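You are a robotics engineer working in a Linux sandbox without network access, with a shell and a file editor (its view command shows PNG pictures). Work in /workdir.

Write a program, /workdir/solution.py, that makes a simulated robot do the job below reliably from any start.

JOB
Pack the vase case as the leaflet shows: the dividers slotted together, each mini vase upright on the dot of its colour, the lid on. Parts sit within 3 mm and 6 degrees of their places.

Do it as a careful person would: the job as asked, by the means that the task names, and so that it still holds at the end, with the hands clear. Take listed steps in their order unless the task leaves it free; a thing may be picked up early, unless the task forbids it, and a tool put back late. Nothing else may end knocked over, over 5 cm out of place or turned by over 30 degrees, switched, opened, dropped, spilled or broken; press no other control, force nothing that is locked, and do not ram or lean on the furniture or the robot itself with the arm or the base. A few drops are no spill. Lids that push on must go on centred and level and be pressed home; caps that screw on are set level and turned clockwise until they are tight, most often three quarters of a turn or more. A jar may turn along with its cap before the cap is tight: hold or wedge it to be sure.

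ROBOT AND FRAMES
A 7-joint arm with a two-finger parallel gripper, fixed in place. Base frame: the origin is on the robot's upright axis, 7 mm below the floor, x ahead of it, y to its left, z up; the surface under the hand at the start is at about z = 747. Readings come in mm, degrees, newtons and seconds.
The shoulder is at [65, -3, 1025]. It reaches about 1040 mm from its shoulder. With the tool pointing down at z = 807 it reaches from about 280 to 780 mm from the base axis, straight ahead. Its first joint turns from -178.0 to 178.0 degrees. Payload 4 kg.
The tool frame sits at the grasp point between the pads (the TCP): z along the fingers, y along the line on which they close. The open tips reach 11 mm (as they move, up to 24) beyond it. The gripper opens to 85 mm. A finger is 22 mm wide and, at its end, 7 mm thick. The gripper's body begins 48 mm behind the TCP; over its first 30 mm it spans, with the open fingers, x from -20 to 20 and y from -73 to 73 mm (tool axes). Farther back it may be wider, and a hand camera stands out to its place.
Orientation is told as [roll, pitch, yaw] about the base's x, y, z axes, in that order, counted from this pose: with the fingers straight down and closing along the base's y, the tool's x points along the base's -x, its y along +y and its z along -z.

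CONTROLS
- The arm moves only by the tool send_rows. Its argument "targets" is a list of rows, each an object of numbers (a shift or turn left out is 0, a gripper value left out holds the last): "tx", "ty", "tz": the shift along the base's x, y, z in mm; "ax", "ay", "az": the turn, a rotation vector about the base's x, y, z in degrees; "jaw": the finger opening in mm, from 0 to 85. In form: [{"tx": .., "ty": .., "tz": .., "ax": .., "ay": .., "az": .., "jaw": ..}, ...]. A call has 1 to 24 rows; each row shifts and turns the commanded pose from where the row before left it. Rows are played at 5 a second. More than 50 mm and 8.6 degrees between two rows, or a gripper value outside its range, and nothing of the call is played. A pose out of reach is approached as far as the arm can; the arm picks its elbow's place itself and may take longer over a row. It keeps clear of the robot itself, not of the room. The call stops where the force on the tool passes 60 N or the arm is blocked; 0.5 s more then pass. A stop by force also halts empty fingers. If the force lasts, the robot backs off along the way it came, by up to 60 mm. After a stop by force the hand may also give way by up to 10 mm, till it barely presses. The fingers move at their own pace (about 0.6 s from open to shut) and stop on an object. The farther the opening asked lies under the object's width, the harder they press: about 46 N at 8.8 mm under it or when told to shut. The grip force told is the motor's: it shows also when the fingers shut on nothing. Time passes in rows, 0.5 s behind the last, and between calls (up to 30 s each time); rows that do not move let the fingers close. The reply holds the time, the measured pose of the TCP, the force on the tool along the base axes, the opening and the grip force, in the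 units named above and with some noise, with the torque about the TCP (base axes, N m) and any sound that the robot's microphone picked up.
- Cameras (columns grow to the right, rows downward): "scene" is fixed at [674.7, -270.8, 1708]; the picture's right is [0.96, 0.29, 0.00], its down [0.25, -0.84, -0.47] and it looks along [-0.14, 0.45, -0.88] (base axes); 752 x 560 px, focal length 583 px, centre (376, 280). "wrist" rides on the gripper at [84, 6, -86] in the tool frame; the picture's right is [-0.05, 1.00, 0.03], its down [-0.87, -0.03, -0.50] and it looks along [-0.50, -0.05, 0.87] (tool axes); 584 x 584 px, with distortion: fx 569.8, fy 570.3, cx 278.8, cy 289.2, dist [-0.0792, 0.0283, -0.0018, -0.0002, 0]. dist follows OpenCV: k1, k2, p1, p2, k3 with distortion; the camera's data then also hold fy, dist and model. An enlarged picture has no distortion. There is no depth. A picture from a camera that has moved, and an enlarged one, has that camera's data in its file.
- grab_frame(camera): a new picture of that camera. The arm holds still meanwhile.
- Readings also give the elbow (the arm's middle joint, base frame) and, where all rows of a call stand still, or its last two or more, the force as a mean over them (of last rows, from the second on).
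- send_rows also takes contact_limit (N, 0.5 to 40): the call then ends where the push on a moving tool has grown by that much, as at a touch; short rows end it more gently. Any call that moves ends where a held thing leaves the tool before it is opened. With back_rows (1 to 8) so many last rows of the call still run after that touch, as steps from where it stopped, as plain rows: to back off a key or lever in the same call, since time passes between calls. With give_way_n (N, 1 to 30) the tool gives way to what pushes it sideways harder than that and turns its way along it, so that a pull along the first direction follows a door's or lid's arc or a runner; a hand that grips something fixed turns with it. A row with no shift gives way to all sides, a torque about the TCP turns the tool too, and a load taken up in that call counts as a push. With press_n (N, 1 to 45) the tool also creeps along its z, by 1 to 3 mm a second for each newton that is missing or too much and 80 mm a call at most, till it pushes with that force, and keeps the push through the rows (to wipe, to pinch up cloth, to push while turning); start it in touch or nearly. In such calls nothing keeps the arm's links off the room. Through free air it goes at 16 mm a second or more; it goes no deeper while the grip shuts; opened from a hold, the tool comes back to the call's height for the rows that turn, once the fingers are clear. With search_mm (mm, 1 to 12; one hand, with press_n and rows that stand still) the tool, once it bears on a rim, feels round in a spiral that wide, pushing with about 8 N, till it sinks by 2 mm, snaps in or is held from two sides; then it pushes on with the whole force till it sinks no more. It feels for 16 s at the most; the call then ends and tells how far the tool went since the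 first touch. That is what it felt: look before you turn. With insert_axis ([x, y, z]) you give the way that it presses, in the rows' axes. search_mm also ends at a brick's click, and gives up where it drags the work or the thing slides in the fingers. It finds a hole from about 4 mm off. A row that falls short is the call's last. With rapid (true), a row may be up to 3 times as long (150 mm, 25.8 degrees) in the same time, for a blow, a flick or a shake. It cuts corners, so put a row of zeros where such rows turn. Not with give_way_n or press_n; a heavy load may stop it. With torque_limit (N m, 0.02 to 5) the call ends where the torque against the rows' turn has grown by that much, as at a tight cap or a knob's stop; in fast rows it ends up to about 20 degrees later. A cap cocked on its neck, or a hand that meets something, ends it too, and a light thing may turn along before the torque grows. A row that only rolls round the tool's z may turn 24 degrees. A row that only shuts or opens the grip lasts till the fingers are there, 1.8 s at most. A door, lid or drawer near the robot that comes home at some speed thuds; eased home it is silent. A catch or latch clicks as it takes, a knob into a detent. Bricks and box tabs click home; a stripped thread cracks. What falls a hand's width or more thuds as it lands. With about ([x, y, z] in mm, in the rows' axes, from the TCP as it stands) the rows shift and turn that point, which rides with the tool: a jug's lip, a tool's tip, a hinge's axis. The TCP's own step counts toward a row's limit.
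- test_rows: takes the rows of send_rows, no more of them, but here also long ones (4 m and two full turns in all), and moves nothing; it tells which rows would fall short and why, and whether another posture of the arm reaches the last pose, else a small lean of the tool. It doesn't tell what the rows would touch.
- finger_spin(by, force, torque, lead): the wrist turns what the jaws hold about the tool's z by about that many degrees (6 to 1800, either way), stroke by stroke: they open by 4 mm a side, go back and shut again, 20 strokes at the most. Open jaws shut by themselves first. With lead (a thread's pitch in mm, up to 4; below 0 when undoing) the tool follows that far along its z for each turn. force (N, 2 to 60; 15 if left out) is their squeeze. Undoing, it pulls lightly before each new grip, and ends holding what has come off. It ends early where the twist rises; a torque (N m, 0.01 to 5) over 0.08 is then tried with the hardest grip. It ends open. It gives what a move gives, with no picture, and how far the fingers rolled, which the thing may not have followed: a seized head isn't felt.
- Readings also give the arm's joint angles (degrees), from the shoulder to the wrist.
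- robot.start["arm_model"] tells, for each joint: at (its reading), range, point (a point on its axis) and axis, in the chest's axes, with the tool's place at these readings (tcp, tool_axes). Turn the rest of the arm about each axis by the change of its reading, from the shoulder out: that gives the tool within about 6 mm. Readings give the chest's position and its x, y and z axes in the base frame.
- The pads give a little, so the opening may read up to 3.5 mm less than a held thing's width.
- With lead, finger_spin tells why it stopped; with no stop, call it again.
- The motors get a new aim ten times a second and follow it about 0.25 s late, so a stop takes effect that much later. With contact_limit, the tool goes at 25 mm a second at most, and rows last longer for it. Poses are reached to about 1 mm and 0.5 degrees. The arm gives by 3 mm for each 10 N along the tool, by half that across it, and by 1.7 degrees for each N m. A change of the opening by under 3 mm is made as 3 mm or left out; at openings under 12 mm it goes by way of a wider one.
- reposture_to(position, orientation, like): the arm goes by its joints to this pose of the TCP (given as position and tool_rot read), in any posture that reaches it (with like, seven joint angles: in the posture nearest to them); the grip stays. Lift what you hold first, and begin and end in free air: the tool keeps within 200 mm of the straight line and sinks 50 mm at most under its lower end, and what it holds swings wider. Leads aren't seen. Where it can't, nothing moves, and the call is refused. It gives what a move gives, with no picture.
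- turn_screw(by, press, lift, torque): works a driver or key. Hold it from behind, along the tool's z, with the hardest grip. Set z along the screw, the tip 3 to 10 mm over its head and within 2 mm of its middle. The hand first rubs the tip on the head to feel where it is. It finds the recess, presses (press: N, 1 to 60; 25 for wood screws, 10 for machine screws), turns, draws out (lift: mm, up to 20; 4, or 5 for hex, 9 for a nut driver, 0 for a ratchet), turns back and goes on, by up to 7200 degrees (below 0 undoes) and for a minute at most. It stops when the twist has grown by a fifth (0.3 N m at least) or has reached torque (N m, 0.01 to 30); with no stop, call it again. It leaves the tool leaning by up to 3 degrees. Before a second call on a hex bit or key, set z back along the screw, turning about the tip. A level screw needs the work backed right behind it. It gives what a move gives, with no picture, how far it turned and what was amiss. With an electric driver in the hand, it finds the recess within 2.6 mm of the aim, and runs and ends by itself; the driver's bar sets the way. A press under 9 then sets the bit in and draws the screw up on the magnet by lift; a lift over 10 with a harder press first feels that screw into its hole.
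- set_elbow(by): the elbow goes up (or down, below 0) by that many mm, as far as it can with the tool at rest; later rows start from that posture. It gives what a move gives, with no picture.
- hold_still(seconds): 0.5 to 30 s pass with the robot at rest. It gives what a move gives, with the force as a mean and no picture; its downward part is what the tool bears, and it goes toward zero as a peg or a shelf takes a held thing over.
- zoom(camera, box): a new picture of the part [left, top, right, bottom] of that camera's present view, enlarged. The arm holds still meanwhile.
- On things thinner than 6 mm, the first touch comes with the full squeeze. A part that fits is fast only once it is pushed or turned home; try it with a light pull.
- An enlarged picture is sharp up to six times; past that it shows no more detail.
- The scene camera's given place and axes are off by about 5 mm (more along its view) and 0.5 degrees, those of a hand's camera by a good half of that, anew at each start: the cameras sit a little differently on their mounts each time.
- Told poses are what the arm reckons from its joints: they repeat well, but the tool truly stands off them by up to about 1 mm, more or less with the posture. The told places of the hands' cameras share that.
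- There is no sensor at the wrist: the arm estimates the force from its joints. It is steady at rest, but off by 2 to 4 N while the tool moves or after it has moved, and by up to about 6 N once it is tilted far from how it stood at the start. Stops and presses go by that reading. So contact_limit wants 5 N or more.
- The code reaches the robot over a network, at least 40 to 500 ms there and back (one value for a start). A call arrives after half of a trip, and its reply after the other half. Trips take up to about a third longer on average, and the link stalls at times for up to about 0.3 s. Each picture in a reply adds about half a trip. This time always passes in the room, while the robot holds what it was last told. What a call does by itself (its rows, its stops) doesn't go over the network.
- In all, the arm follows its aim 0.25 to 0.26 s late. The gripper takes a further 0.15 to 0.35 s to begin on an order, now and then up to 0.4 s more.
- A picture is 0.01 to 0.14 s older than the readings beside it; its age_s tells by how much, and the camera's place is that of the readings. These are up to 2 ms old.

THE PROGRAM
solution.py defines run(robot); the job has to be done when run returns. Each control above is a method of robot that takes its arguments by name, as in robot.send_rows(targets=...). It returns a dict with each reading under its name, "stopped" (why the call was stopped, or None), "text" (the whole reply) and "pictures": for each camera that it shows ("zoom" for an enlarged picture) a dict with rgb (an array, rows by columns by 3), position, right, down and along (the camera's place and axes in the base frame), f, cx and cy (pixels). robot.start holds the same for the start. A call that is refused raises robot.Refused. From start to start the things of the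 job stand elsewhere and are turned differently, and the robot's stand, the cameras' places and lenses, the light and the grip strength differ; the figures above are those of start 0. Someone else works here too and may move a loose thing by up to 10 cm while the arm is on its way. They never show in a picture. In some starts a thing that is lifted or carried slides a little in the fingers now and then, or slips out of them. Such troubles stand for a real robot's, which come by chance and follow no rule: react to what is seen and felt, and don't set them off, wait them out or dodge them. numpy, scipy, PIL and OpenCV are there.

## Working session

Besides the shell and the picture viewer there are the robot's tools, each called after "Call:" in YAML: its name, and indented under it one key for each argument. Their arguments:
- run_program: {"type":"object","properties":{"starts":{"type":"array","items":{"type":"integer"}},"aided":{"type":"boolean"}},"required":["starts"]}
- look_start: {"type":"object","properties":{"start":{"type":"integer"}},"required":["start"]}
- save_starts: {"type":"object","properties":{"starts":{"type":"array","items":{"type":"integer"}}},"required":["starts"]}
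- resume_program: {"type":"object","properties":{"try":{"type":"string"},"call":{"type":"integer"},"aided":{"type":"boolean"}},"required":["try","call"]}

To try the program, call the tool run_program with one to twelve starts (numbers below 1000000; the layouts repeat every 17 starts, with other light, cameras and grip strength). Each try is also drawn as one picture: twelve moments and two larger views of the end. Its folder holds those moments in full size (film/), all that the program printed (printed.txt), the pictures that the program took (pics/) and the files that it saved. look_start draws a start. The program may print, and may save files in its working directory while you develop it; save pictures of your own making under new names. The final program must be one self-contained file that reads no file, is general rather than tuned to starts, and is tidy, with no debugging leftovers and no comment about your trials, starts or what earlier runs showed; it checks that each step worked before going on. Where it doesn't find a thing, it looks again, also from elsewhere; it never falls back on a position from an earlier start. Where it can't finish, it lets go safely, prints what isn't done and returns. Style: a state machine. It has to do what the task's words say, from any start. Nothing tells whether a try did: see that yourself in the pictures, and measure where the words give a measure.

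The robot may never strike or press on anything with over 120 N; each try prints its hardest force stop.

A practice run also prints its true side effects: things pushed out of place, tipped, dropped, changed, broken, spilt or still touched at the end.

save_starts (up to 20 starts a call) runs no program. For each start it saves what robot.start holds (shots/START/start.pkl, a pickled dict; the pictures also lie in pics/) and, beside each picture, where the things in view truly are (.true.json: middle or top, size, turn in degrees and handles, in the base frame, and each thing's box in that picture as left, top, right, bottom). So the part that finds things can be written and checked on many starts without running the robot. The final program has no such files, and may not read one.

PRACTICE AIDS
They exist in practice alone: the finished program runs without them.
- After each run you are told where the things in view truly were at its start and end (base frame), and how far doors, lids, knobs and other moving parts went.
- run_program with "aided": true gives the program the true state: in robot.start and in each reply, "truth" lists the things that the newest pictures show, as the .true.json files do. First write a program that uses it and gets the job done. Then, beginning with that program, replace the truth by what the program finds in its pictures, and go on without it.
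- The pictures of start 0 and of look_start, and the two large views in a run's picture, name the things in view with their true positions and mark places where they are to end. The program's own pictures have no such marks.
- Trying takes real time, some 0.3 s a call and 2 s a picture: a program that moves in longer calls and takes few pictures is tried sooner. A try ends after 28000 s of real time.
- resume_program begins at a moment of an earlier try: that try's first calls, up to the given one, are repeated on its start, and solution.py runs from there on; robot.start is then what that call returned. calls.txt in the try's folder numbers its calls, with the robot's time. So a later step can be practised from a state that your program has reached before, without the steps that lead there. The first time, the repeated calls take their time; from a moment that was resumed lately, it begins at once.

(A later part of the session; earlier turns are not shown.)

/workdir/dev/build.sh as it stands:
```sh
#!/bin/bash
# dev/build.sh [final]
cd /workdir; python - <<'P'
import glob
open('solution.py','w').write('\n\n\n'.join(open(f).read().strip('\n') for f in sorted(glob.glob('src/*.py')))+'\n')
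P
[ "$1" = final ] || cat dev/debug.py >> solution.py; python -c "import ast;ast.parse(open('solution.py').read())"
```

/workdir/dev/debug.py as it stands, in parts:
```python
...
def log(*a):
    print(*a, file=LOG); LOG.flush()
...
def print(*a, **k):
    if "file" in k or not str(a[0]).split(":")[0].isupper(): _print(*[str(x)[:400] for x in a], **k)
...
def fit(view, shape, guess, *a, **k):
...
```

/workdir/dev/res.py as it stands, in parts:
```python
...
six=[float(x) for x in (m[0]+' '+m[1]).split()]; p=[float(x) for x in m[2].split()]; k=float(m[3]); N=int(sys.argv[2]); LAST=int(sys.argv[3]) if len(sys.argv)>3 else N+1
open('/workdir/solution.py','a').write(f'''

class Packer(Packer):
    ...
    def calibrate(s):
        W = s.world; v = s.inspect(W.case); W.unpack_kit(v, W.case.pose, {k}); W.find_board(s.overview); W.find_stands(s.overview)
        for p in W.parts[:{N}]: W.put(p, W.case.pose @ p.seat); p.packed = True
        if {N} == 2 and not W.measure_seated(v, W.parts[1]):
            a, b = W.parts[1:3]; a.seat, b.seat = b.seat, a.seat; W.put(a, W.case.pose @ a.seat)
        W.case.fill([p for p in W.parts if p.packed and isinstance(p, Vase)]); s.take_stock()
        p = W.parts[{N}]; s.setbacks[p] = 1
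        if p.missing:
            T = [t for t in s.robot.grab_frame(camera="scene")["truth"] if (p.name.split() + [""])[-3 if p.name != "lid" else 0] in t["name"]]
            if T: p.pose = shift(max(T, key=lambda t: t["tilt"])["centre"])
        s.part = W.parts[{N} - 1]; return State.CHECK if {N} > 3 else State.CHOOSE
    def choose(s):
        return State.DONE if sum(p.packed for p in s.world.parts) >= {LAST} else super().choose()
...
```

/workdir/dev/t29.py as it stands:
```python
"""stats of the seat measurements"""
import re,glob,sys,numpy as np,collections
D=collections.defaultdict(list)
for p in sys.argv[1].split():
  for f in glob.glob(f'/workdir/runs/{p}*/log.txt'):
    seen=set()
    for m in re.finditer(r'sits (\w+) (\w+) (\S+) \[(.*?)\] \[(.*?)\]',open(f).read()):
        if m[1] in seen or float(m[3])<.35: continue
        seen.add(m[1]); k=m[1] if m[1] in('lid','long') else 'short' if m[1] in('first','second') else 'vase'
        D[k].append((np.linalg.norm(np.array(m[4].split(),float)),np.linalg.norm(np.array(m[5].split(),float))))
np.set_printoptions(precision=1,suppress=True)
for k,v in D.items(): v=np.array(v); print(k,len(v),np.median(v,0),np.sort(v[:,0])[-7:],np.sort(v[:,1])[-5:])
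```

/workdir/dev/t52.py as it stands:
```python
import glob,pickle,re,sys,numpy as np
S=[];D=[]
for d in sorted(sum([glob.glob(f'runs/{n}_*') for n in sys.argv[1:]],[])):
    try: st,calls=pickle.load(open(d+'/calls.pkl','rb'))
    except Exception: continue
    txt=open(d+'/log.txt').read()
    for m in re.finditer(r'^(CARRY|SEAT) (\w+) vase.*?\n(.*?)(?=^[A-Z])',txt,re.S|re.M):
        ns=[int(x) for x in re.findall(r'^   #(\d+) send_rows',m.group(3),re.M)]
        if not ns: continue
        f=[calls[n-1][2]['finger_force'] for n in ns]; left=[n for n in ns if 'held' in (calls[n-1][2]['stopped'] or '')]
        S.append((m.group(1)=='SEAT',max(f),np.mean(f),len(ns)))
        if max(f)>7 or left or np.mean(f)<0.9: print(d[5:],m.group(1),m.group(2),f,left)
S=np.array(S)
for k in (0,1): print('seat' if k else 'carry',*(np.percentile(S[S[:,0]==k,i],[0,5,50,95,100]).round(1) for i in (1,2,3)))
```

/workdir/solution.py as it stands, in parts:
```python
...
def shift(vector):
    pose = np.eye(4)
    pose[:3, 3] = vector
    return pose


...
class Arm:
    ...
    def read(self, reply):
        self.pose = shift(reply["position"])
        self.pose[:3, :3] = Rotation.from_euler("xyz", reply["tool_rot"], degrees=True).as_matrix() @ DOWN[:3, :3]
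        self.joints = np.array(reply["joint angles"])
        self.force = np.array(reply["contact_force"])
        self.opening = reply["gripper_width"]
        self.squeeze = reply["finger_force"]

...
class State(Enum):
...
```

Call:
run_program:
  starts: [1000,1006,1007,1008,1009,1010,1011]
  aided: false

```text
start 1000: the program ran to its end; ended at 962 s after 658 calls; force stops 0; side effects: none; picture: runs/057_start1000/film.png
truly, at the start (base frame, mm): vase case middle [459.0, 243.0, 770.0], turned -51.0 degrees; long divider middle [590.0, 320.0, 769.0], turned 132.0 degrees; short divider middle [443.0, 459.0, 769.0], turned 133.0 degrees; short divider middle [442.0, 497.0, 769.0], turned 138.0 degrees; red mini vase middle [685.0, 47.0, 781.0], turned -12.0 degrees; orange mini vase middle [522.0, -29.0, 776.0], turned -77.0 degrees; yellow mini vase middle [781.0, 58.0, 781.0], turned -47.0 degrees; green mini vase middle [440.0, 101.0, 781.0], turned 173.0 degrees; blue mini vase middle [551.0, 83.0, 781.0], turned 40.0 degrees; purple mini vase middle [755.0, -107.0, 777.0], turned 160.0 degrees; clear case lid middle [237.0, 453.0, 785.0], turned -146.0 degrees; blue project board middle [517.0, 256.0, 753.0], turned -48.0 degrees
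truly, at the end (base frame, mm): vase case middle [417.0, 311.0, 770.0], turned -51.0 degrees; long divider middle [417.0, 311.0, 774.0], turned -51.0 degrees; short divider middle [433.0, 292.0, 774.0], turned -141.0 degrees; short divider middle [401.0, 331.0, 774.0], turned 38.0 degrees; red mini vase middle [406.0, 366.0, 787.0], turned 38.0 degrees; orange mini vase middle [436.0, 327.0, 787.0], turned 36.0 degrees; yellow mini vase middle [468.0, 288.0, 787.0], turned -53.0 degrees; green mini vase middle [366.0, 335.0, 787.0], turned -52.0 degrees; blue mini vase middle [397.0, 295.0, 787.0], turned 128.0 degrees; purple mini vase middle [428.0, 255.0, 787.0], turned 127.0 degrees; clear case lid middle [417.0, 311.0, 809.0], turned -51.0 degrees; blue project board middle [516.0, 255.0, 753.0], turned -49.0 degrees; vase case leaflet middle [694.0, 488.0, 878.0], turned -46.0 degrees

start 1006: the program ran to its end; ended at 1098 s after 637 calls; force stops 0; side effects: none; picture: runs/057_start1006/film.png
truly, at the start (base frame, mm): vase case middle [435.0, 125.0, 764.0], turned 135.0 degrees; long divider middle [640.0, 265.0, 763.0], turned 130.0 degrees; short divider middle [487.0, 382.0, 763.0], turned 129.0 degrees; short divider middle [535.0, 395.0, 763.0], turned 131.0 degrees; red mini vase middle [733.0, 62.0, 775.0], turned 172.0 degrees; orange mini vase middle [695.0, -4.0, 775.0], turned -107.0 degrees; yellow mini vase middle [504.0, 33.0, 775.0], turned 5.0 degrees; green mini vase middle [835.0, 14.0, 775.0], turned -124.0 degrees; blue mini vase middle [691.0, -190.0, 775.0], turned -99.0 degrees; purple mini vase middle [750.0, 156.0, 775.0], turned -41.0 degrees; clear case lid middle [347.0, 369.0, 779.0],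 turned -4.0 degrees; blue project board middle [569.0, 180.0, 748.0], turned -51.0 degrees
truly, at the end (base frame, mm): vase case middle [436.0, 124.0, 764.0], turned 135.0 degrees; long divider middle [435.0, 124.0, 768.0], turned 135.0 degrees; short divider middle [453.0, 107.0, 768.0], turned -135.0 degrees; short divider middle [418.0, 142.0, 768.0], turned -135.0 degrees; red mini vase middle [454.0, 72.0, 781.0], turned -46.0 degrees; orange mini vase middle [419.0, 107.0, 781.0], turned -46.0 degrees; yellow mini vase middle [384.0, 142.0, 781.0], turned 44.0 degrees; green mini vase middle [489.0, 107.0, 781.0], turned -136.0 degrees; blue mini vase middle [454.0, 142.0, 781.0], turned -46.0 degrees; purple mini vase middle [419.0, 177.0, 781.0], turned -46.0 degrees; clear case lid middle [435.0, 125.0, 802.0], turned -45.0 degrees; blue project board middle [569.0, 180.0, 748.0], turned -51.0 degrees

start 1007: the program ran to its end; ended at 979 s after 545 calls; force stops 0; side effects: none; picture: runs/057_start1007/film.png
truly, at the start (base frame, mm): vase case middle [430.0, 271.0, 764.0], turned 63.0 degrees; long divider middle [556.0, 378.0, 762.0], turned 136.0 degrees; short divider middle [354.0, 496.0, 762.0], turned 126.0 degrees; short divider middle [434.0, 550.0, 762.0], turned 145.0 degrees; red mini vase middle [706.0, 269.0, 775.0], turned -72.0 degrees; orange mini vase middle [581.0, 111.0, 775.0], turned -39.0 degrees; yellow mini vase middle [764.0, 233.0, 775.0], turned -136.0 degrees; green mini vase middle [616.0, 210.0, 775.0], turned 85.0 degrees; blue mini vase middle [660.0, -73.0, 775.0], turned 16.0 degrees; purple mini vase middle [733.0, 40.0, 775.0], turned -97.0 degrees; clear case lid middle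 [188.0, 459.0, 779.0], turned -154.0 degrees
truly, at the end (base frame, mm): vase case middle [430.0, 271.0, 764.0], turned 62.0 degrees; long divider middle [430.0, 272.0, 768.0], turned -118.0 degrees; short divider middle [442.0, 294.0, 768.0], turned -28.0 degrees; short divider middle [418.0, 250.0, 768.0], turned -28.0 degrees; red mini vase middle [384.0, 237.0, 781.0], turned -119.0 degrees; orange mini vase middle [407.0, 282.0, 781.0], turned -28.0 degrees; yellow mini vase middle [432.0, 328.0, 781.0], turned -28.0 degrees; green mini vase middle [429.0, 214.0, 781.0], turned 61.0 degrees; blue mini vase middle [453.0, 259.0, 781.0], turned 62.0 degrees; purple mini vase middle [476.0, 305.0, 781.0], turned -28.0 degrees; clear case lid middle [429.0, 271.0, 802.0], turned -118.0 degrees; blue project board middle [488.0, 307.0, 747.0], turned -44.0 degrees; vase case leaflet middle [640.0, 593.0, 871.0], turned -51.0 degrees

start 1008: the program ran to its end; ended at 910 s after 544 calls; force stops 0; side effects: none; picture: runs/057_start1008/film.png
truly, at the start (base frame, mm): vase case middle [528.0, 266.0, 757.0], turned -146.0 degrees; long divider middle [609.0, 371.0, 755.0], turned 128.0 degrees; short divider middle [429.0, 487.0, 755.0], turned 134.0 degrees; short divider middle [464.0, 512.0, 755.0], turned 132.0 degrees; red mini vase middle [689.0, 249.0, 767.0], turned 34.0 degrees; orange mini vase middle [500.0, 65.0, 763.0], turned -61.0 degrees; yellow mini vase middle [829.0, 121.0, 767.0], turned -114.0 degrees; green mini vase middle [375.0, 302.0, 767.0], turned 96.0 degrees; blue mini vase middle [651.0, -24.0, 767.0], turned 94.0 degrees; purple mini vase middle [776.0, 176.0, 767.0], turned -144.0 degrees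; clear case lid middle [259.0, 478.0, 772.0], turned -12.0 degrees
truly, at the end (base frame, mm): vase case middle [528.0, 267.0, 757.0], turned -146.0 degrees; long divider middle [529.0, 267.0, 761.0], turned -146.0 degrees; short divider middle [508.0, 254.0, 761.0], turned -56.0 degrees; short divider middle [550.0, 281.0, 761.0], turned -56.0 degrees; red mini vase middle [584.0, 275.0, 773.0], turned 33.0 degrees; orange mini vase middle [542.0, 247.0, 773.0], turned -56.0 degrees; yellow mini vase middle [500.0, 219.0, 773.0], turned -56.0 degrees; green mini vase middle [556.0, 317.0, 773.0], turned 34.0 degrees; blue mini vase middle [514.0, 288.0, 773.0], turned -146.0 degrees; purple mini vase middle [474.0, 261.0, 773.0], turned -146.0 degrees; clear case lid middle [528.0, 268.0, 795.0], turned 34.0 degrees; blue project board middle [532.0, 293.0, 740.0], turned -46.0 degrees; vase case leaflet middle [667.0, 582.0, 865.0], turned -42.0 degrees

start 1009: the program ran to its end; ended at 804 s after 530 calls; force stops 0; side effects: none; picture: runs/057_start1009/film.png
truly, at the start (base frame, mm): vase case middle [521.0, 270.0, 770.0], turned 145.0 degrees; long divider middle [529.0, 438.0, 768.0], turned 143.0 degrees; short divider middle [371.0, 542.0, 768.0], turned 140.0 degrees; short divider middle [408.0, 569.0, 768.0], turned 149.0 degrees; red mini vase middle [709.0, 331.0, 781.0], turned -152.0 degrees; orange mini vase middle [694.0, -9.0, 781.0], turned 14.0 degrees; yellow mini vase middle [682.0, 80.0, 781.0], turned -100.0 degrees; green mini vase middle [577.0, 111.0, 781.0], turned 155.0 degrees; blue mini vase middle [753.0, 243.0, 781.0], turned -91.0 degrees; purple mini vase middle [416.0, 221.0, 781.0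], turned 125.0 degrees; clear case lid middle [297.0, 438.0, 785.0], turned -15.0 degrees
truly, at the end (base frame, mm): vase case middle [521.0, 271.0, 770.0], turned 145.0 degrees; long divider middle [521.0, 271.0, 774.0], turned 145.0 degrees; short divider middle [541.0, 257.0, 774.0], turned 55.0 degrees; short divider middle [500.0, 285.0, 774.0], turned -125.0 degrees; red mini vase middle [548.0, 221.0, 786.0], turned -35.0 degrees; orange mini vase middle [506.0, 251.0, 786.0], turned 55.0 degrees; yellow mini vase middle [465.0, 279.0, 786.0], turned -125.0 degrees; green mini vase middle [576.0, 263.0, 786.0], turned 145.0 degrees; blue mini vase middle [535.0, 291.0, 786.0], turned 145.0 degrees; purple mini vase middle [494.0, 320.0, 786.0], turned 145.0 degrees; clear case lid middle [522.0, 271.0, 808.0], turned -35.0 degrees; blue project board middle [494.0, 358.0, 753.0], turned -40.0 degrees; vase case leaflet middle [684.0, 616.0, 878.0], turned -49.0 degrees

start 1010: the program ran to its end; ended at 818 s after 555 calls; force stops 0; side effects: none; picture: runs/057_start1010/film.png
truly, at the start (base frame, mm): vase case middle [485.0, 255.0, 764.0], turned 120.0 degrees; long divider middle [623.0, 379.0, 762.0], turned 133.0 degrees; short divider middle [436.0, 485.0, 762.0], turned 134.0 degrees; short divider middle [487.0, 505.0, 762.0], turned 134.0 degrees; red mini vase middle [870.0, 127.0, 775.0], turned 86.0 degrees; orange mini vase middle [736.0, 235.0, 775.0], turned -45.0 degrees; yellow mini vase middle [542.0, 101.0, 775.0], turned -174.0 degrees; green mini vase middle [717.0, -65.0, 775.0], turned 113.0 degrees; blue mini vase middle [661.0, -2.0, 775.0], turned 2.0 degrees; purple mini vase middle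 [798.0, 46.0, 775.0], turned 115.0 degrees; clear case lid middle [347.0, 447.0, 779.0], turned -48.0 degrees
truly, at the end (base frame, mm): vase case middle [483.0, 255.0, 764.0], turned 121.0 degrees; long divider middle [482.0, 255.0, 768.0], turned -59.0 degrees; short divider middle [495.0, 233.0, 768.0], turned -149.0 degrees; short divider middle [470.0, 277.0, 768.0], turned 30.0 degrees; red mini vase middle [487.0, 198.0, 781.0], turned 120.0 degrees; orange mini vase middle [461.0, 242.0, 781.0], turned -59.0 degrees; yellow mini vase middle [434.0, 285.0, 781.0], turned -150.0 degrees; green mini vase middle [531.0, 225.0, 781.0], turned 121.0 degrees; blue mini vase middle [505.0, 268.0, 781.0], turned 31.0 degrees; purple mini vase middle [478.0, 312.0, 781.0], turned -59.0 degrees; clear case lid middle [483.0, 254.0, 803.0], turned -59.0 degrees; blue project board middle [553.0, 288.0, 747.0], turned -48.0 degrees; vase case leaflet middle [782.0, 498.0, 871.0], turned -43.0 degrees

start 1011: the program ran to its end; ended at 855 s after 606 calls; force stops 0; side effects: none; picture: runs/057_start1011/film.png
truly, at the start (base frame, mm): vase case middle [464.0, 265.0, 766.0], turned -64.0 degrees; long divider middle [582.0, 364.0, 764.0], turned 132.0 degrees; short divider middle [421.0, 495.0, 764.0], turned 132.0 degrees; short divider middle [442.0, 532.0, 764.0], turned 130.0 degrees; red mini vase middle [793.0, 62.0, 776.0], turned -48.0 degrees; orange mini vase middle [713.0, 272.0, 776.0], turned 161.0 degrees; yellow mini vase middle [630.0, 239.0, 776.0], turned 114.0 degrees; green mini vase middle [765.0, -69.0, 762.0], turned -149.0 degrees; blue mini vase middle [549.0, -8.0, 771.0], turned 4.0 degrees; purple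 mini vase middle [511.0, 111.0, 776.0], turned 94.0 degrees; clear case lid middle [306.0, 467.0, 780.0], turned -81.0 degrees; blue project board middle [513.0, 302.0, 749.0], turned -48.0 degrees
truly, at the end (base frame, mm): vase case middle [463.0, 261.0, 766.0], turned -63.0 degrees; long divider middle [463.0, 261.0, 769.0], turned -63.0 degrees; short divider middle [452.0, 283.0, 769.0], turned 27.0 degrees; short divider middle [474.0, 240.0, 769.0], turned 27.0 degrees; red mini vase middle [462.0, 316.0, 782.0], turned -153.0 degrees; orange mini vase middle [484.0, 272.0, 782.0], turned 117.0 degrees; yellow mini vase middle [506.0, 228.0, 782.0], turned -154.0 degrees; green mini vase middle [420.0, 294.0, 782.0], turned 26.0 degrees; blue mini vase middle [441.0, 251.0, 782.0], turned -153.0 degrees; purple mini vase middle [462.0, 207.0, 782.0], turned 27.0 degrees; clear case lid middle [463.0, 262.0, 802.0], turned -64.0 degrees; blue project board middle [512.0, 302.0, 749.0], turned -48.0 degrees; vase case leaflet middle [792.0, 476.0, 874.0], turned -47.0 degrees
```

```bash
cd /workdir; python dev/summ.py 057 | cut -c1-500; cd dev; python t29.py '05[67]*' | tail -15 | cut -c1-200; cd ..; python dev/t52.py 057 | tail -8 | cut -c1-200; grep -h "load lid" runs/057_start1000/log.txt
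```

```text
057_start1000 lid   #26 calibrate:views of case do not agree; #68 grasp:held thing left tool; commanded pose
      slides: #304 orange e[-3  0  2] t[-3  0  2] /; #309 orange e[-3  0  0] t[-3  0  0] /; #370 red e[ 0  0 -3] t[ 0  0 -3] /; #502 purple e[ 2  0 -5] t[ 2  0 -5] / 4
057_start1006 lid   #257 grasp:red is no longer where it was
      slides: #325 red e[ 0  0 -4] t[ 0  0 -4] /; #452 blue e[-1  0 -3] t[-1  0 -3] /; #624 lid e[-1  0  3] t[-1  0  3] /; #630 lid e[-1  0  3] t[-1  0  3] / 4
057_start1007 lid   
057_start1008 lid   
057_start1009 lid   
      slides: #122 second e[-3  0  0] t[-3  0  0] /; #125 second e[-3  0  0] t[-3  0  0] /; #359 purple e[ 3  0 -1] t[ 3  0 -1] /; #365 purple e[ 3  0 -1] t[ 3  0 -1] / 4
057_start1010 lid   
057_start1011 lid   
      slides: #493 green e[0 0 3] t[0 0 3] / 1
long 13 [0.3 0. ] [0.3 0.3 0.3 0.3 0.5 0.5 0.5] [0.  0.  0.  0.1 0.2]
short 26 [0.5 0.2] [0.7 0.7 0.9 0.9 0.9 0.9 1. ] [0.4 0.4 0.6 0.9 9.9]
vase 78 [0.6 0.3] [1.2 1.2 1.3 1.4 1.5 1.6 1.7] [1.2 1.3 1.8 2.7 2.7]
lid 13 [0.7 0.1] [0.7 0.7 0.7 0.8 0.9 1.  3.8] [0.2 0.2 0.2 0.2 0.2]
057_start1006 CARRY blue [0.7, 0.7, 0.9, 0.7, 1.1] []
057_start1008 CARRY red [0.6, 0.8, 0.7, 1.2, 0.9] []
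057_start1008 SEAT red [1.1, 0.7, 0.8] []
057_start1011 SEAT red [0.4, 0.8, 0.9] []
carry [1.1 1.2 1.9 2.7 3.4] [0.8 1.  1.6 2.1 2.9] [ 5.   5.   5.   9.2 10. ]
seat [0.9 1.4 2.1 3.  4.1] [0.7 1.1 1.7 2.3 3. ] [3. 3. 4. 4. 7.]
      load lid est [0.93 0.19 0.06] [-0.01  0.07  0.01] sup 0.91 
      load lid est [1.12 0.14 0.05] [-0.01  0.51  0.01] sup 0.67 
```

```bash
cd /workdir/dev; python res.py 056_start1000 9 10; python - <<'P'
s=open('/workdir/solution.py').read()
a=s.index('        if p.missing:\n            T = '); b=s.index('    def choose(s):')
s=s[:a]+'        p.pose = shift([410,286,830]); p.missing = p.fallen = p.packed = True; s.part = p; return State.CHECK\n'+s[b:]
open('/workdir/solution.py','w').write(s)
P
sed -n '596,607p' ../runs/056_start1000/calls.txt | cut -c1-100
```

```text
596 841.4 s send_rows
597 842.1 s send_rows
598 845.5 s send_rows
599 846.3 s send_rows
600 847.1 s send_rows
601 847.9 s send_rows
602 848.6 s send_rows
603 849.4 s send_rows
604 850.6 s send_rows
605 852.0 s send_rows
606 855.0 s send_rows
607 856.6 s send_rows
```

Call:
resume_program:
  try: "056_start1000"
  call: 605
  aided: true

```text
start 1000: the program ran to its end; ended at 2180 s after 853 calls; force stops 0; side effects: none; picture: runs/058_start1000/film.png
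truly, at the start (base frame, mm): vase case middle [459.0, 243.0, 770.0], turned -51.0 degrees; long divider middle [590.0, 320.0, 769.0], turned 132.0 degrees; short divider middle [443.0, 459.0, 769.0], turned 133.0 degrees; short divider middle [442.0, 497.0, 769.0], turned 138.0 degrees; red mini vase middle [685.0, 47.0, 781.0], turned -12.0 degrees; orange mini vase middle [522.0, -29.0, 776.0], turned -77.0 degrees; yellow mini vase middle [781.0, 58.0, 781.0], turned -47.0 degrees; green mini vase middle [440.0, 101.0, 781.0], turned 173.0 degrees; blue mini vase middle [551.0, 83.0, 781.0], turned 40.0 degrees; purple mini vase middle [755.0, -107.0, 777.0], turned 160.0 degrees; clear case lid middle [237.0, 453.0, 785.0], turned -146.0 degrees; blue project board middle [517.0, 256.0, 753.0], turned -48.0 degrees
truly, at the end (base frame, mm): vase case middle [459.0, 242.0, 770.0], turned -52.0 degrees; long divider middle [459.0, 242.0, 774.0], turned 128.0 degrees; short divider middle [474.0, 223.0, 774.0], turned -141.0 degrees; short divider middle [443.0, 262.0, 774.0], turned 38.0 degrees; red mini vase middle [448.0, 296.0, 787.0], turned 38.0 degrees; orange mini vase middle [478.0, 258.0, 787.0], turned 37.0 degrees; yellow mini vase middle [509.0, 217.0, 787.0], turned -53.0 degrees; green mini vase middle [407.0, 266.0, 787.0], turned -142.0 degrees; blue mini vase middle [440.0, 228.0, 787.0], turned -143.0 degrees; purple mini vase middle [470.0, 187.0, 787.0], turned 38.0 degrees; clear case lid middle [460.0, 242.0, 809.0], turned -52.0 degrees; blue project board middle [517.0, 256.0, 753.0], turned -48.0 degrees; vase case leaflet middle [694.0, 488.0, 878.0], turned -46.0 degrees
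```

```bash
cd /workdir; python dev/summ.py 058 | cut -c1-700; grep "sits.*OFF\|sits.*False\|^GRASP" runs/058_start1000/log.txt | cut -c1-100; cat dev/x5.py | cut -c1-220
```

```text
058_start1000 lid   #21 check:lid does not sit right; #73 check:first short does not sit right; #86 grasp:hand has no room to take orange
      slides: #60 lid e[-3  0  9] t[-2  1  8] 0/0.4; #530 orange e[-1  0 -4] t[ 0  1 -4] 0/0.8; #731 blue e[-1  0 -4] t[-1  1 -4] 0/1.0; #839 lid e[-1  0  5] t[1 2 4] 1/0.5 5
      sits lid False 0.18 [-63.9  -9.3  51.8] [ 0.  -0.  51.2]
      sits lid False 0.26 [-1.8  1.3 -0.2] [ 0.  -0.   0.1]
GRASP lid cpu 32
      sits first OFF 0.93 [0.  0.7 0. ] [-0.  -0.  -7.6]
      sits yellow OFF 0.93 [-2.5 -2.  -0. ] [-0. -0. -5.]
      sits orange OFF 0.96 [-4.   1.3 -0. ] [ 0.  -0.  10.2]
      sits red OFF 0.97 [-2.8  2.3 -0.1] [ 0.  -0.  -0.7]
      sits first OFF 0.98 [-0.   0.5  0. ] [ 0.  -0.  -7.6]
      sits yellow OFF 0.99 [-2.  -1.8 -0.1] [-0.  -0.  -4.1]
      sits orange OFF 0.85 [-3.9  1.3 -0.1] [-0.   0.  10.4]
      sits red OFF 0.95 [-2.8  2.4 -0. ] [-0.  -0.  -0.6]
      sits first OFF 1.00 [0.  0.9 0. ] [-0.  -0.  -7.6]
      sits yellow OFF 0.92 [-2.7 -2.1 -0.1] [-0. -0. -5.]
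      sits orange OFF 0.95 [-4.3  1.1 -0.1] [-0.  -0.  10.2]
      sits red OFF 0.96 [-2.8  2.2 -0. ] [-0.   0.  -1.4]
GRASP orange vase cpu 41
GRASP first short divider cpu 48
GRASP green vase cpu 53
GRASP first short divider cpu 63
GRASP blue vase cpu 70
GRASP orange vase cpu 80
GRASP first short divider cpu 90
GRASP purple vase cpu 95
GRASP first short divider cpu 106
GRASP yellow vase cpu 114
GRASP orange vase cpu 124
GRASP red vase cpu 134
GRASP purple vase cpu 141
GRASP blue vase cpu 151
GRASP green vase cpu 157
GRASP lid cpu 179

KINDS, LASTPART = (Vase, Lid), 10
class Packer(Packer):
    def choose(self):
        if all(p.packed for p in self.world.parts[:LASTPART]): log('CHOOSE lid'); return State.DONE
        return super().choose()
    def carry(self):
        part,arm,W=self.part,self.arm,self.world
        if not hasattr(self,'rng'): self.rng=np.random.default_rng(int(abs(W.case.pose[0,3])*1000)); self.had=set()
        rng=self.rng; first=part not in self.had; self.had.add(part)
        if not first or not isinstance(part,KINDS) or rng.random()<.45: return super().carry()
        poses=[arm.aim]
        for g in self.planner.route(shift(Z*part.hover)@self.goal(),self.moving_points()): poses+=arm.line(poses[-1],g,25)
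        k=int(rng.integers(1,len(poses)-2)); jaw=arm.jaw
        if k>18: arm.play(poses[1:k-10]); poses=poses[k-11:]; k=11
        way=poses[:k+3]; steps=[np.r_[place_of(b)-place_of(a),turn_of(b@inverse(a))] for a,b in zip(way,way[1:])]
        r=self.robot.send_rows(targets=[dict(zip(ROW_KEYS,s.tolist()),jaw=float(jaw+(13 if i>=k-1 else 0))) for i,s in enumerate(steps)])
        arm.read(r); arm.aim=arm.stopping_point(way) if r['stopped'] else way[-1]; arm.set_jaw(jaw+13); arm.set_jaw(jaw)
        log('DROP',part.name,len(self.robot.calls),place_of(arm.pose@self.in_hand))
        raise Trouble(f"DROP {part.name} {k}/{len(poses)}")
```

```bash
cd /workdir; python - <<'P'
import glob,re,numpy as np,collections
n=collections.Counter()
for d in sorted(glob.glob('runs/0[1-5]*')):
    try: log=open(d+'/log.txt').read()
    except: continue
    seen=set()
    for m in re.finditer(r'#(\d+) pic \d+\n(?:\s+fit.*\n)*\s+load (\w+) est \[(.*?)\] \[(.*?)\] sup (\S+) true \[(.*?)\] (\d+) /(\S+)',log):
        e=np.array(m[3].split(),float); t=np.array(m[6].split(),float); kind='div' if m[2] in('long','first','second') else 'lid' if m[2]=='lid' else 'vase'
        if m[2] not in seen: n[kind]+=1
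        if (abs(t[0])>3.2 or t[2]>2.6) and (m[2],1) not in seen: print(d[5:],m[1],m[2],e.round(0),m[5],t.round(1),m[8]); seen.add((m[2],1))
        seen.add(m[2])
print(n)
P
```

```text
010_start0 59 long [1. 0. 0.] 0.60 [-6.3 -0.3  0.5] 0.3
010_start4 244 lid [1. 0. 6.] 0.68 [0.7 0.6 7.7] 0.3
011_start0 57 first [-0.  0.  0.] 0.79 [-5.8 -0.2  0.7] 0.2
011_start13 75 long [ 0. -0. -0.] 0.49 [-7.7 -0.3 -6.4] 0.3
011_start14 207 second [ 1. -0. -0.] 0.97 [ 6.5 -0.1 -6.2] 0.1
013_start0 271 lid [-1. -0.  5.] 0.71 [ 1.4 -0.3  3.2] 0.5
013_start10 103 second [ 0. -0. -0.] 1.00 [ 0.8 -0.1  3.7] 0.2
013_start13 81 second [-0.  0. -0.] 0.77 [-4.6  0.3 -0.8] 0.2
013_start8 354 green [-3.  0.  8.] 0.88 [ 0.6 -0.2  2.7] 94.0
021_start8 251 second [0. 0. 0.] 0.02 [27.  80.8 77.6] 90.0
022_start131 182 second [0. 0. 0.] 0.11 [ 51.1 280.8  79.9] 90.0
022_start133 80 second [-0. -0.  0.] 0.95 [-1.2 -0.3  3.4] 0.1
022_start133 315 lid [-0.  0.  5.] 0.92 [0.7 0.2 4.2] 0.1
022_start8 40 long [ 2. -0.  0.] 0.92 [ 3.4 -0.  -0.3] 0.3
022_start8 324 orange [-3. -0. -3.] 0.86 [-3.3 -0.7 -1.9] 2.4
027_start13 81 second [-0. -0. -0.] 0.83 [-4.1 -0.4 -0.4] 0.4
027_start140 84 second [-0.  0. -0.] 0.88 [-3.8 -0.3 -0.4] 0.3
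029_start131 74 second [0. 0. 0.] 0.35 [-0.4 -1.2  2.7] 89.9
030_start131 118 second [ 0.  0. -0.] 0.71 [0.  1.2 3.5] 0.2
038_start153 86 second [-4. -0. -0.] 1.00 [-3.5 -0.1 -0.4] 0.1
038_start153 193 blue [-0. -0.  2.] 0.99 [-0.7 -0.3  2.7] 0.9
038_start154 130 orange [0. 0. 0.] 0.20 [310.8 118.6 150.1] 0.2
038_start154 226 red [0. 0. 0.] 0.03 [ 327.5 -400.8  765.3] 0.3
038_start156 84 second [-3. -0.  0.] 0.95 [-3.3 -0.2 -0.8] 0.1
038_start156 241 lid [-1. -0.  5.] 0.73 [-0.1  0.8  3.1] 0.4
039_start154 603 lid [ 1. -0.  5.] 0.74 [1.9 0.1 5.5] 0.2
039_start163 117 second [-0.  0.  0.] 0.64 [-7.2 -0.5  0.5] 0.2
039_start166 100 second [-0. -0. -0.] 0.74 [-4.5 -0.6 -0.2] 0.3
040_start171 106 long [ 0.  1. -0.] 0.53 [  3.8  -1.3 -13.4] 0.2
040_start172 81 long [-0. -0. -0.] 0.94 [ 0.  -0.3  2.7] 0.1
040_start177 134 long [-0. -0. -0.] 0.72 [-3.4  0.4 -0.5] 0.2
044_start173 99 second [-0.  0. -0.] 0.78 [-5.3  0.7 -0.2] 0.2
048_start170 108 long [0. 0. 0.] 0.12 [  4.6   0.4 -13.8] 0.2
048_start170 359 second [-0.  0. -0.] 1.00 [-0.6  1.   2.9] 0.3
048_start180 257 first [ 0.  0. -0.] 1.00 [  7.6   0.6 -14.2] 0.2
048_start185 139 first [-0. -0. -0.] 0.89 [-3.6 -0.5 -1.7] 0.1
048_start186 195 first [0. 0. 0.] 0.33 [-5.5  2.2 12.5] 0.5
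049_start178 390 first [-0.  0.  0.] 0.86 [-3.7 -0.3  0.1] 0.0
049_start187 158 first [-0. -0. -0.] 0.79 [-4.1 -0.2 -0.2] 0.1
049_start188 139 long [-0.  0.  0.] 0.77 [-1.   0.2  2.8] 0.1
050_start180 119 second [-3. -0.  0.] 0.76 [-3.4  0.3 -1. ] 0.1
050_start307 113 first [-0.  0. -0.] 0.83 [-4.8 -0.1 -0. ] 0.1
050_start307 310 red [0. 0. 0.] 0.52 [ 4.  -2.8  5.3] 0.2
050_start316 600 purple [ 6. -1. -2.] 0.90 [ 5.5 -1.2 -1.2] 3.0
051_start320 109 second [-0. -0.  0.] 0.85 [-3.8 -0.4  0. ] 0.1
051_start331 309 second [-3. -0.  0.] 0.67 [-3.6  0.3  0.1] 0.1
051_start331 651 blue [0. 0. 0.] 0.38 [-3.4  3.5 -1.3] 0.2
052_start340 233 orange [0. 0. 0.] 0.24 [31.8 37.6 69. ] 0.2
052_start343 177 yellow [0. 0. 0.] 0.36 [ 1.8 -5.9 62.5] 0.2
052_start343 330 orange [0. 0. 0.] 0.37 [-6.3 -2.1 61.2] 0.1
052_start343 722 blue [-3. -0. -5.] 0.82 [-4.  -1.1 -5.6] 0.2
052_start346 161 yellow [0. 0. 0.] 0.13 [ 0.  -0.8 77.3] 0.2
052_start346 294 orange [0. 0. 0.] 0.23 [-14.4  35.8  59.6] 0.2
052_start346 496 red [0. 0. 0.] 0.14 [41.7 43.2 90.2] 6.8
052_start346 800 blue [0. 0. 0.] 0.47 [ 11.8 -24.8  81.2] 4.5
052_start346 976 green [0. 0. 0.] 0.19 [ 2.8 52.4 77.3] 0.2
052_start349 131 second [ 0.  0. -0.] 1.00 [0.6 0.8 3.6] 0.2
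052_start349 362 purple [0. 0. 0.] 0.11 [19.6 47.1 76.5] 1.9
052_start349 553 blue [0. 0. 0.] 0.09 [-18.1  71.5  97.6] 8.9
052_start352 164 yellow [0. 0. 0.] 0.12 [ 0.4 21.2 80.5] 0.3
052_start352 498 blue [0. 0. 0.] 0.30 [ 27.4 -13.8  83.5] 0.5
052_start352 752 green [0. 0. 0.] 0.20 [-19.7  -0.8  74.8] 0.1
052_start355 180 yellow [0. 0. 0.] 0.20 [ 0.4  1.  78.2] 0.2
052_start355 364 red [0. 0. 0.] 0.16 [20.8 14.5 78.1] 0.1
052_start355 473 purple [0. 0. 0.] 0.30 [ 78.  -54.   83.6] 0.1
052_start355 775 blue [0. 0. 0.] 0.23 [21.6 28.8 77.7] 0.1
052_start355 911 green [0. 0. 0.] 0.12 [-10.7  28.6  82.3] 2.1
054_start340 56 orange [0. 0. 0.] 0.11 [-327.4  -90.9 -250.4] 0.2
054_start340 557 second [0. 0. 0.] 0.43 [4.5 0.1 0. ] 1.6
055_start340 55 orange [0. 0. 0.] 0.52 [ 7.   1.5 22.9] 60.8
058_start1000 60 lid [-3. -0.  9.] 0.97 [-1.7  0.9  8.1] 0.4
Counter({'vase': 377, 'div': 294, 'lid': 57})
```

```bash
cd /workdir; dev/build.sh final; rm -rf /tmp/src_bak10; cp -r src /tmp/src_bak10; grep -c "" solution.py; grep -n "truth\|open(\|pickle\|dev only" solution.py; md5sum solution.py
```

```text
2218
ec77c715a9732af1f8c6e734bcfe790b  solution.py
```

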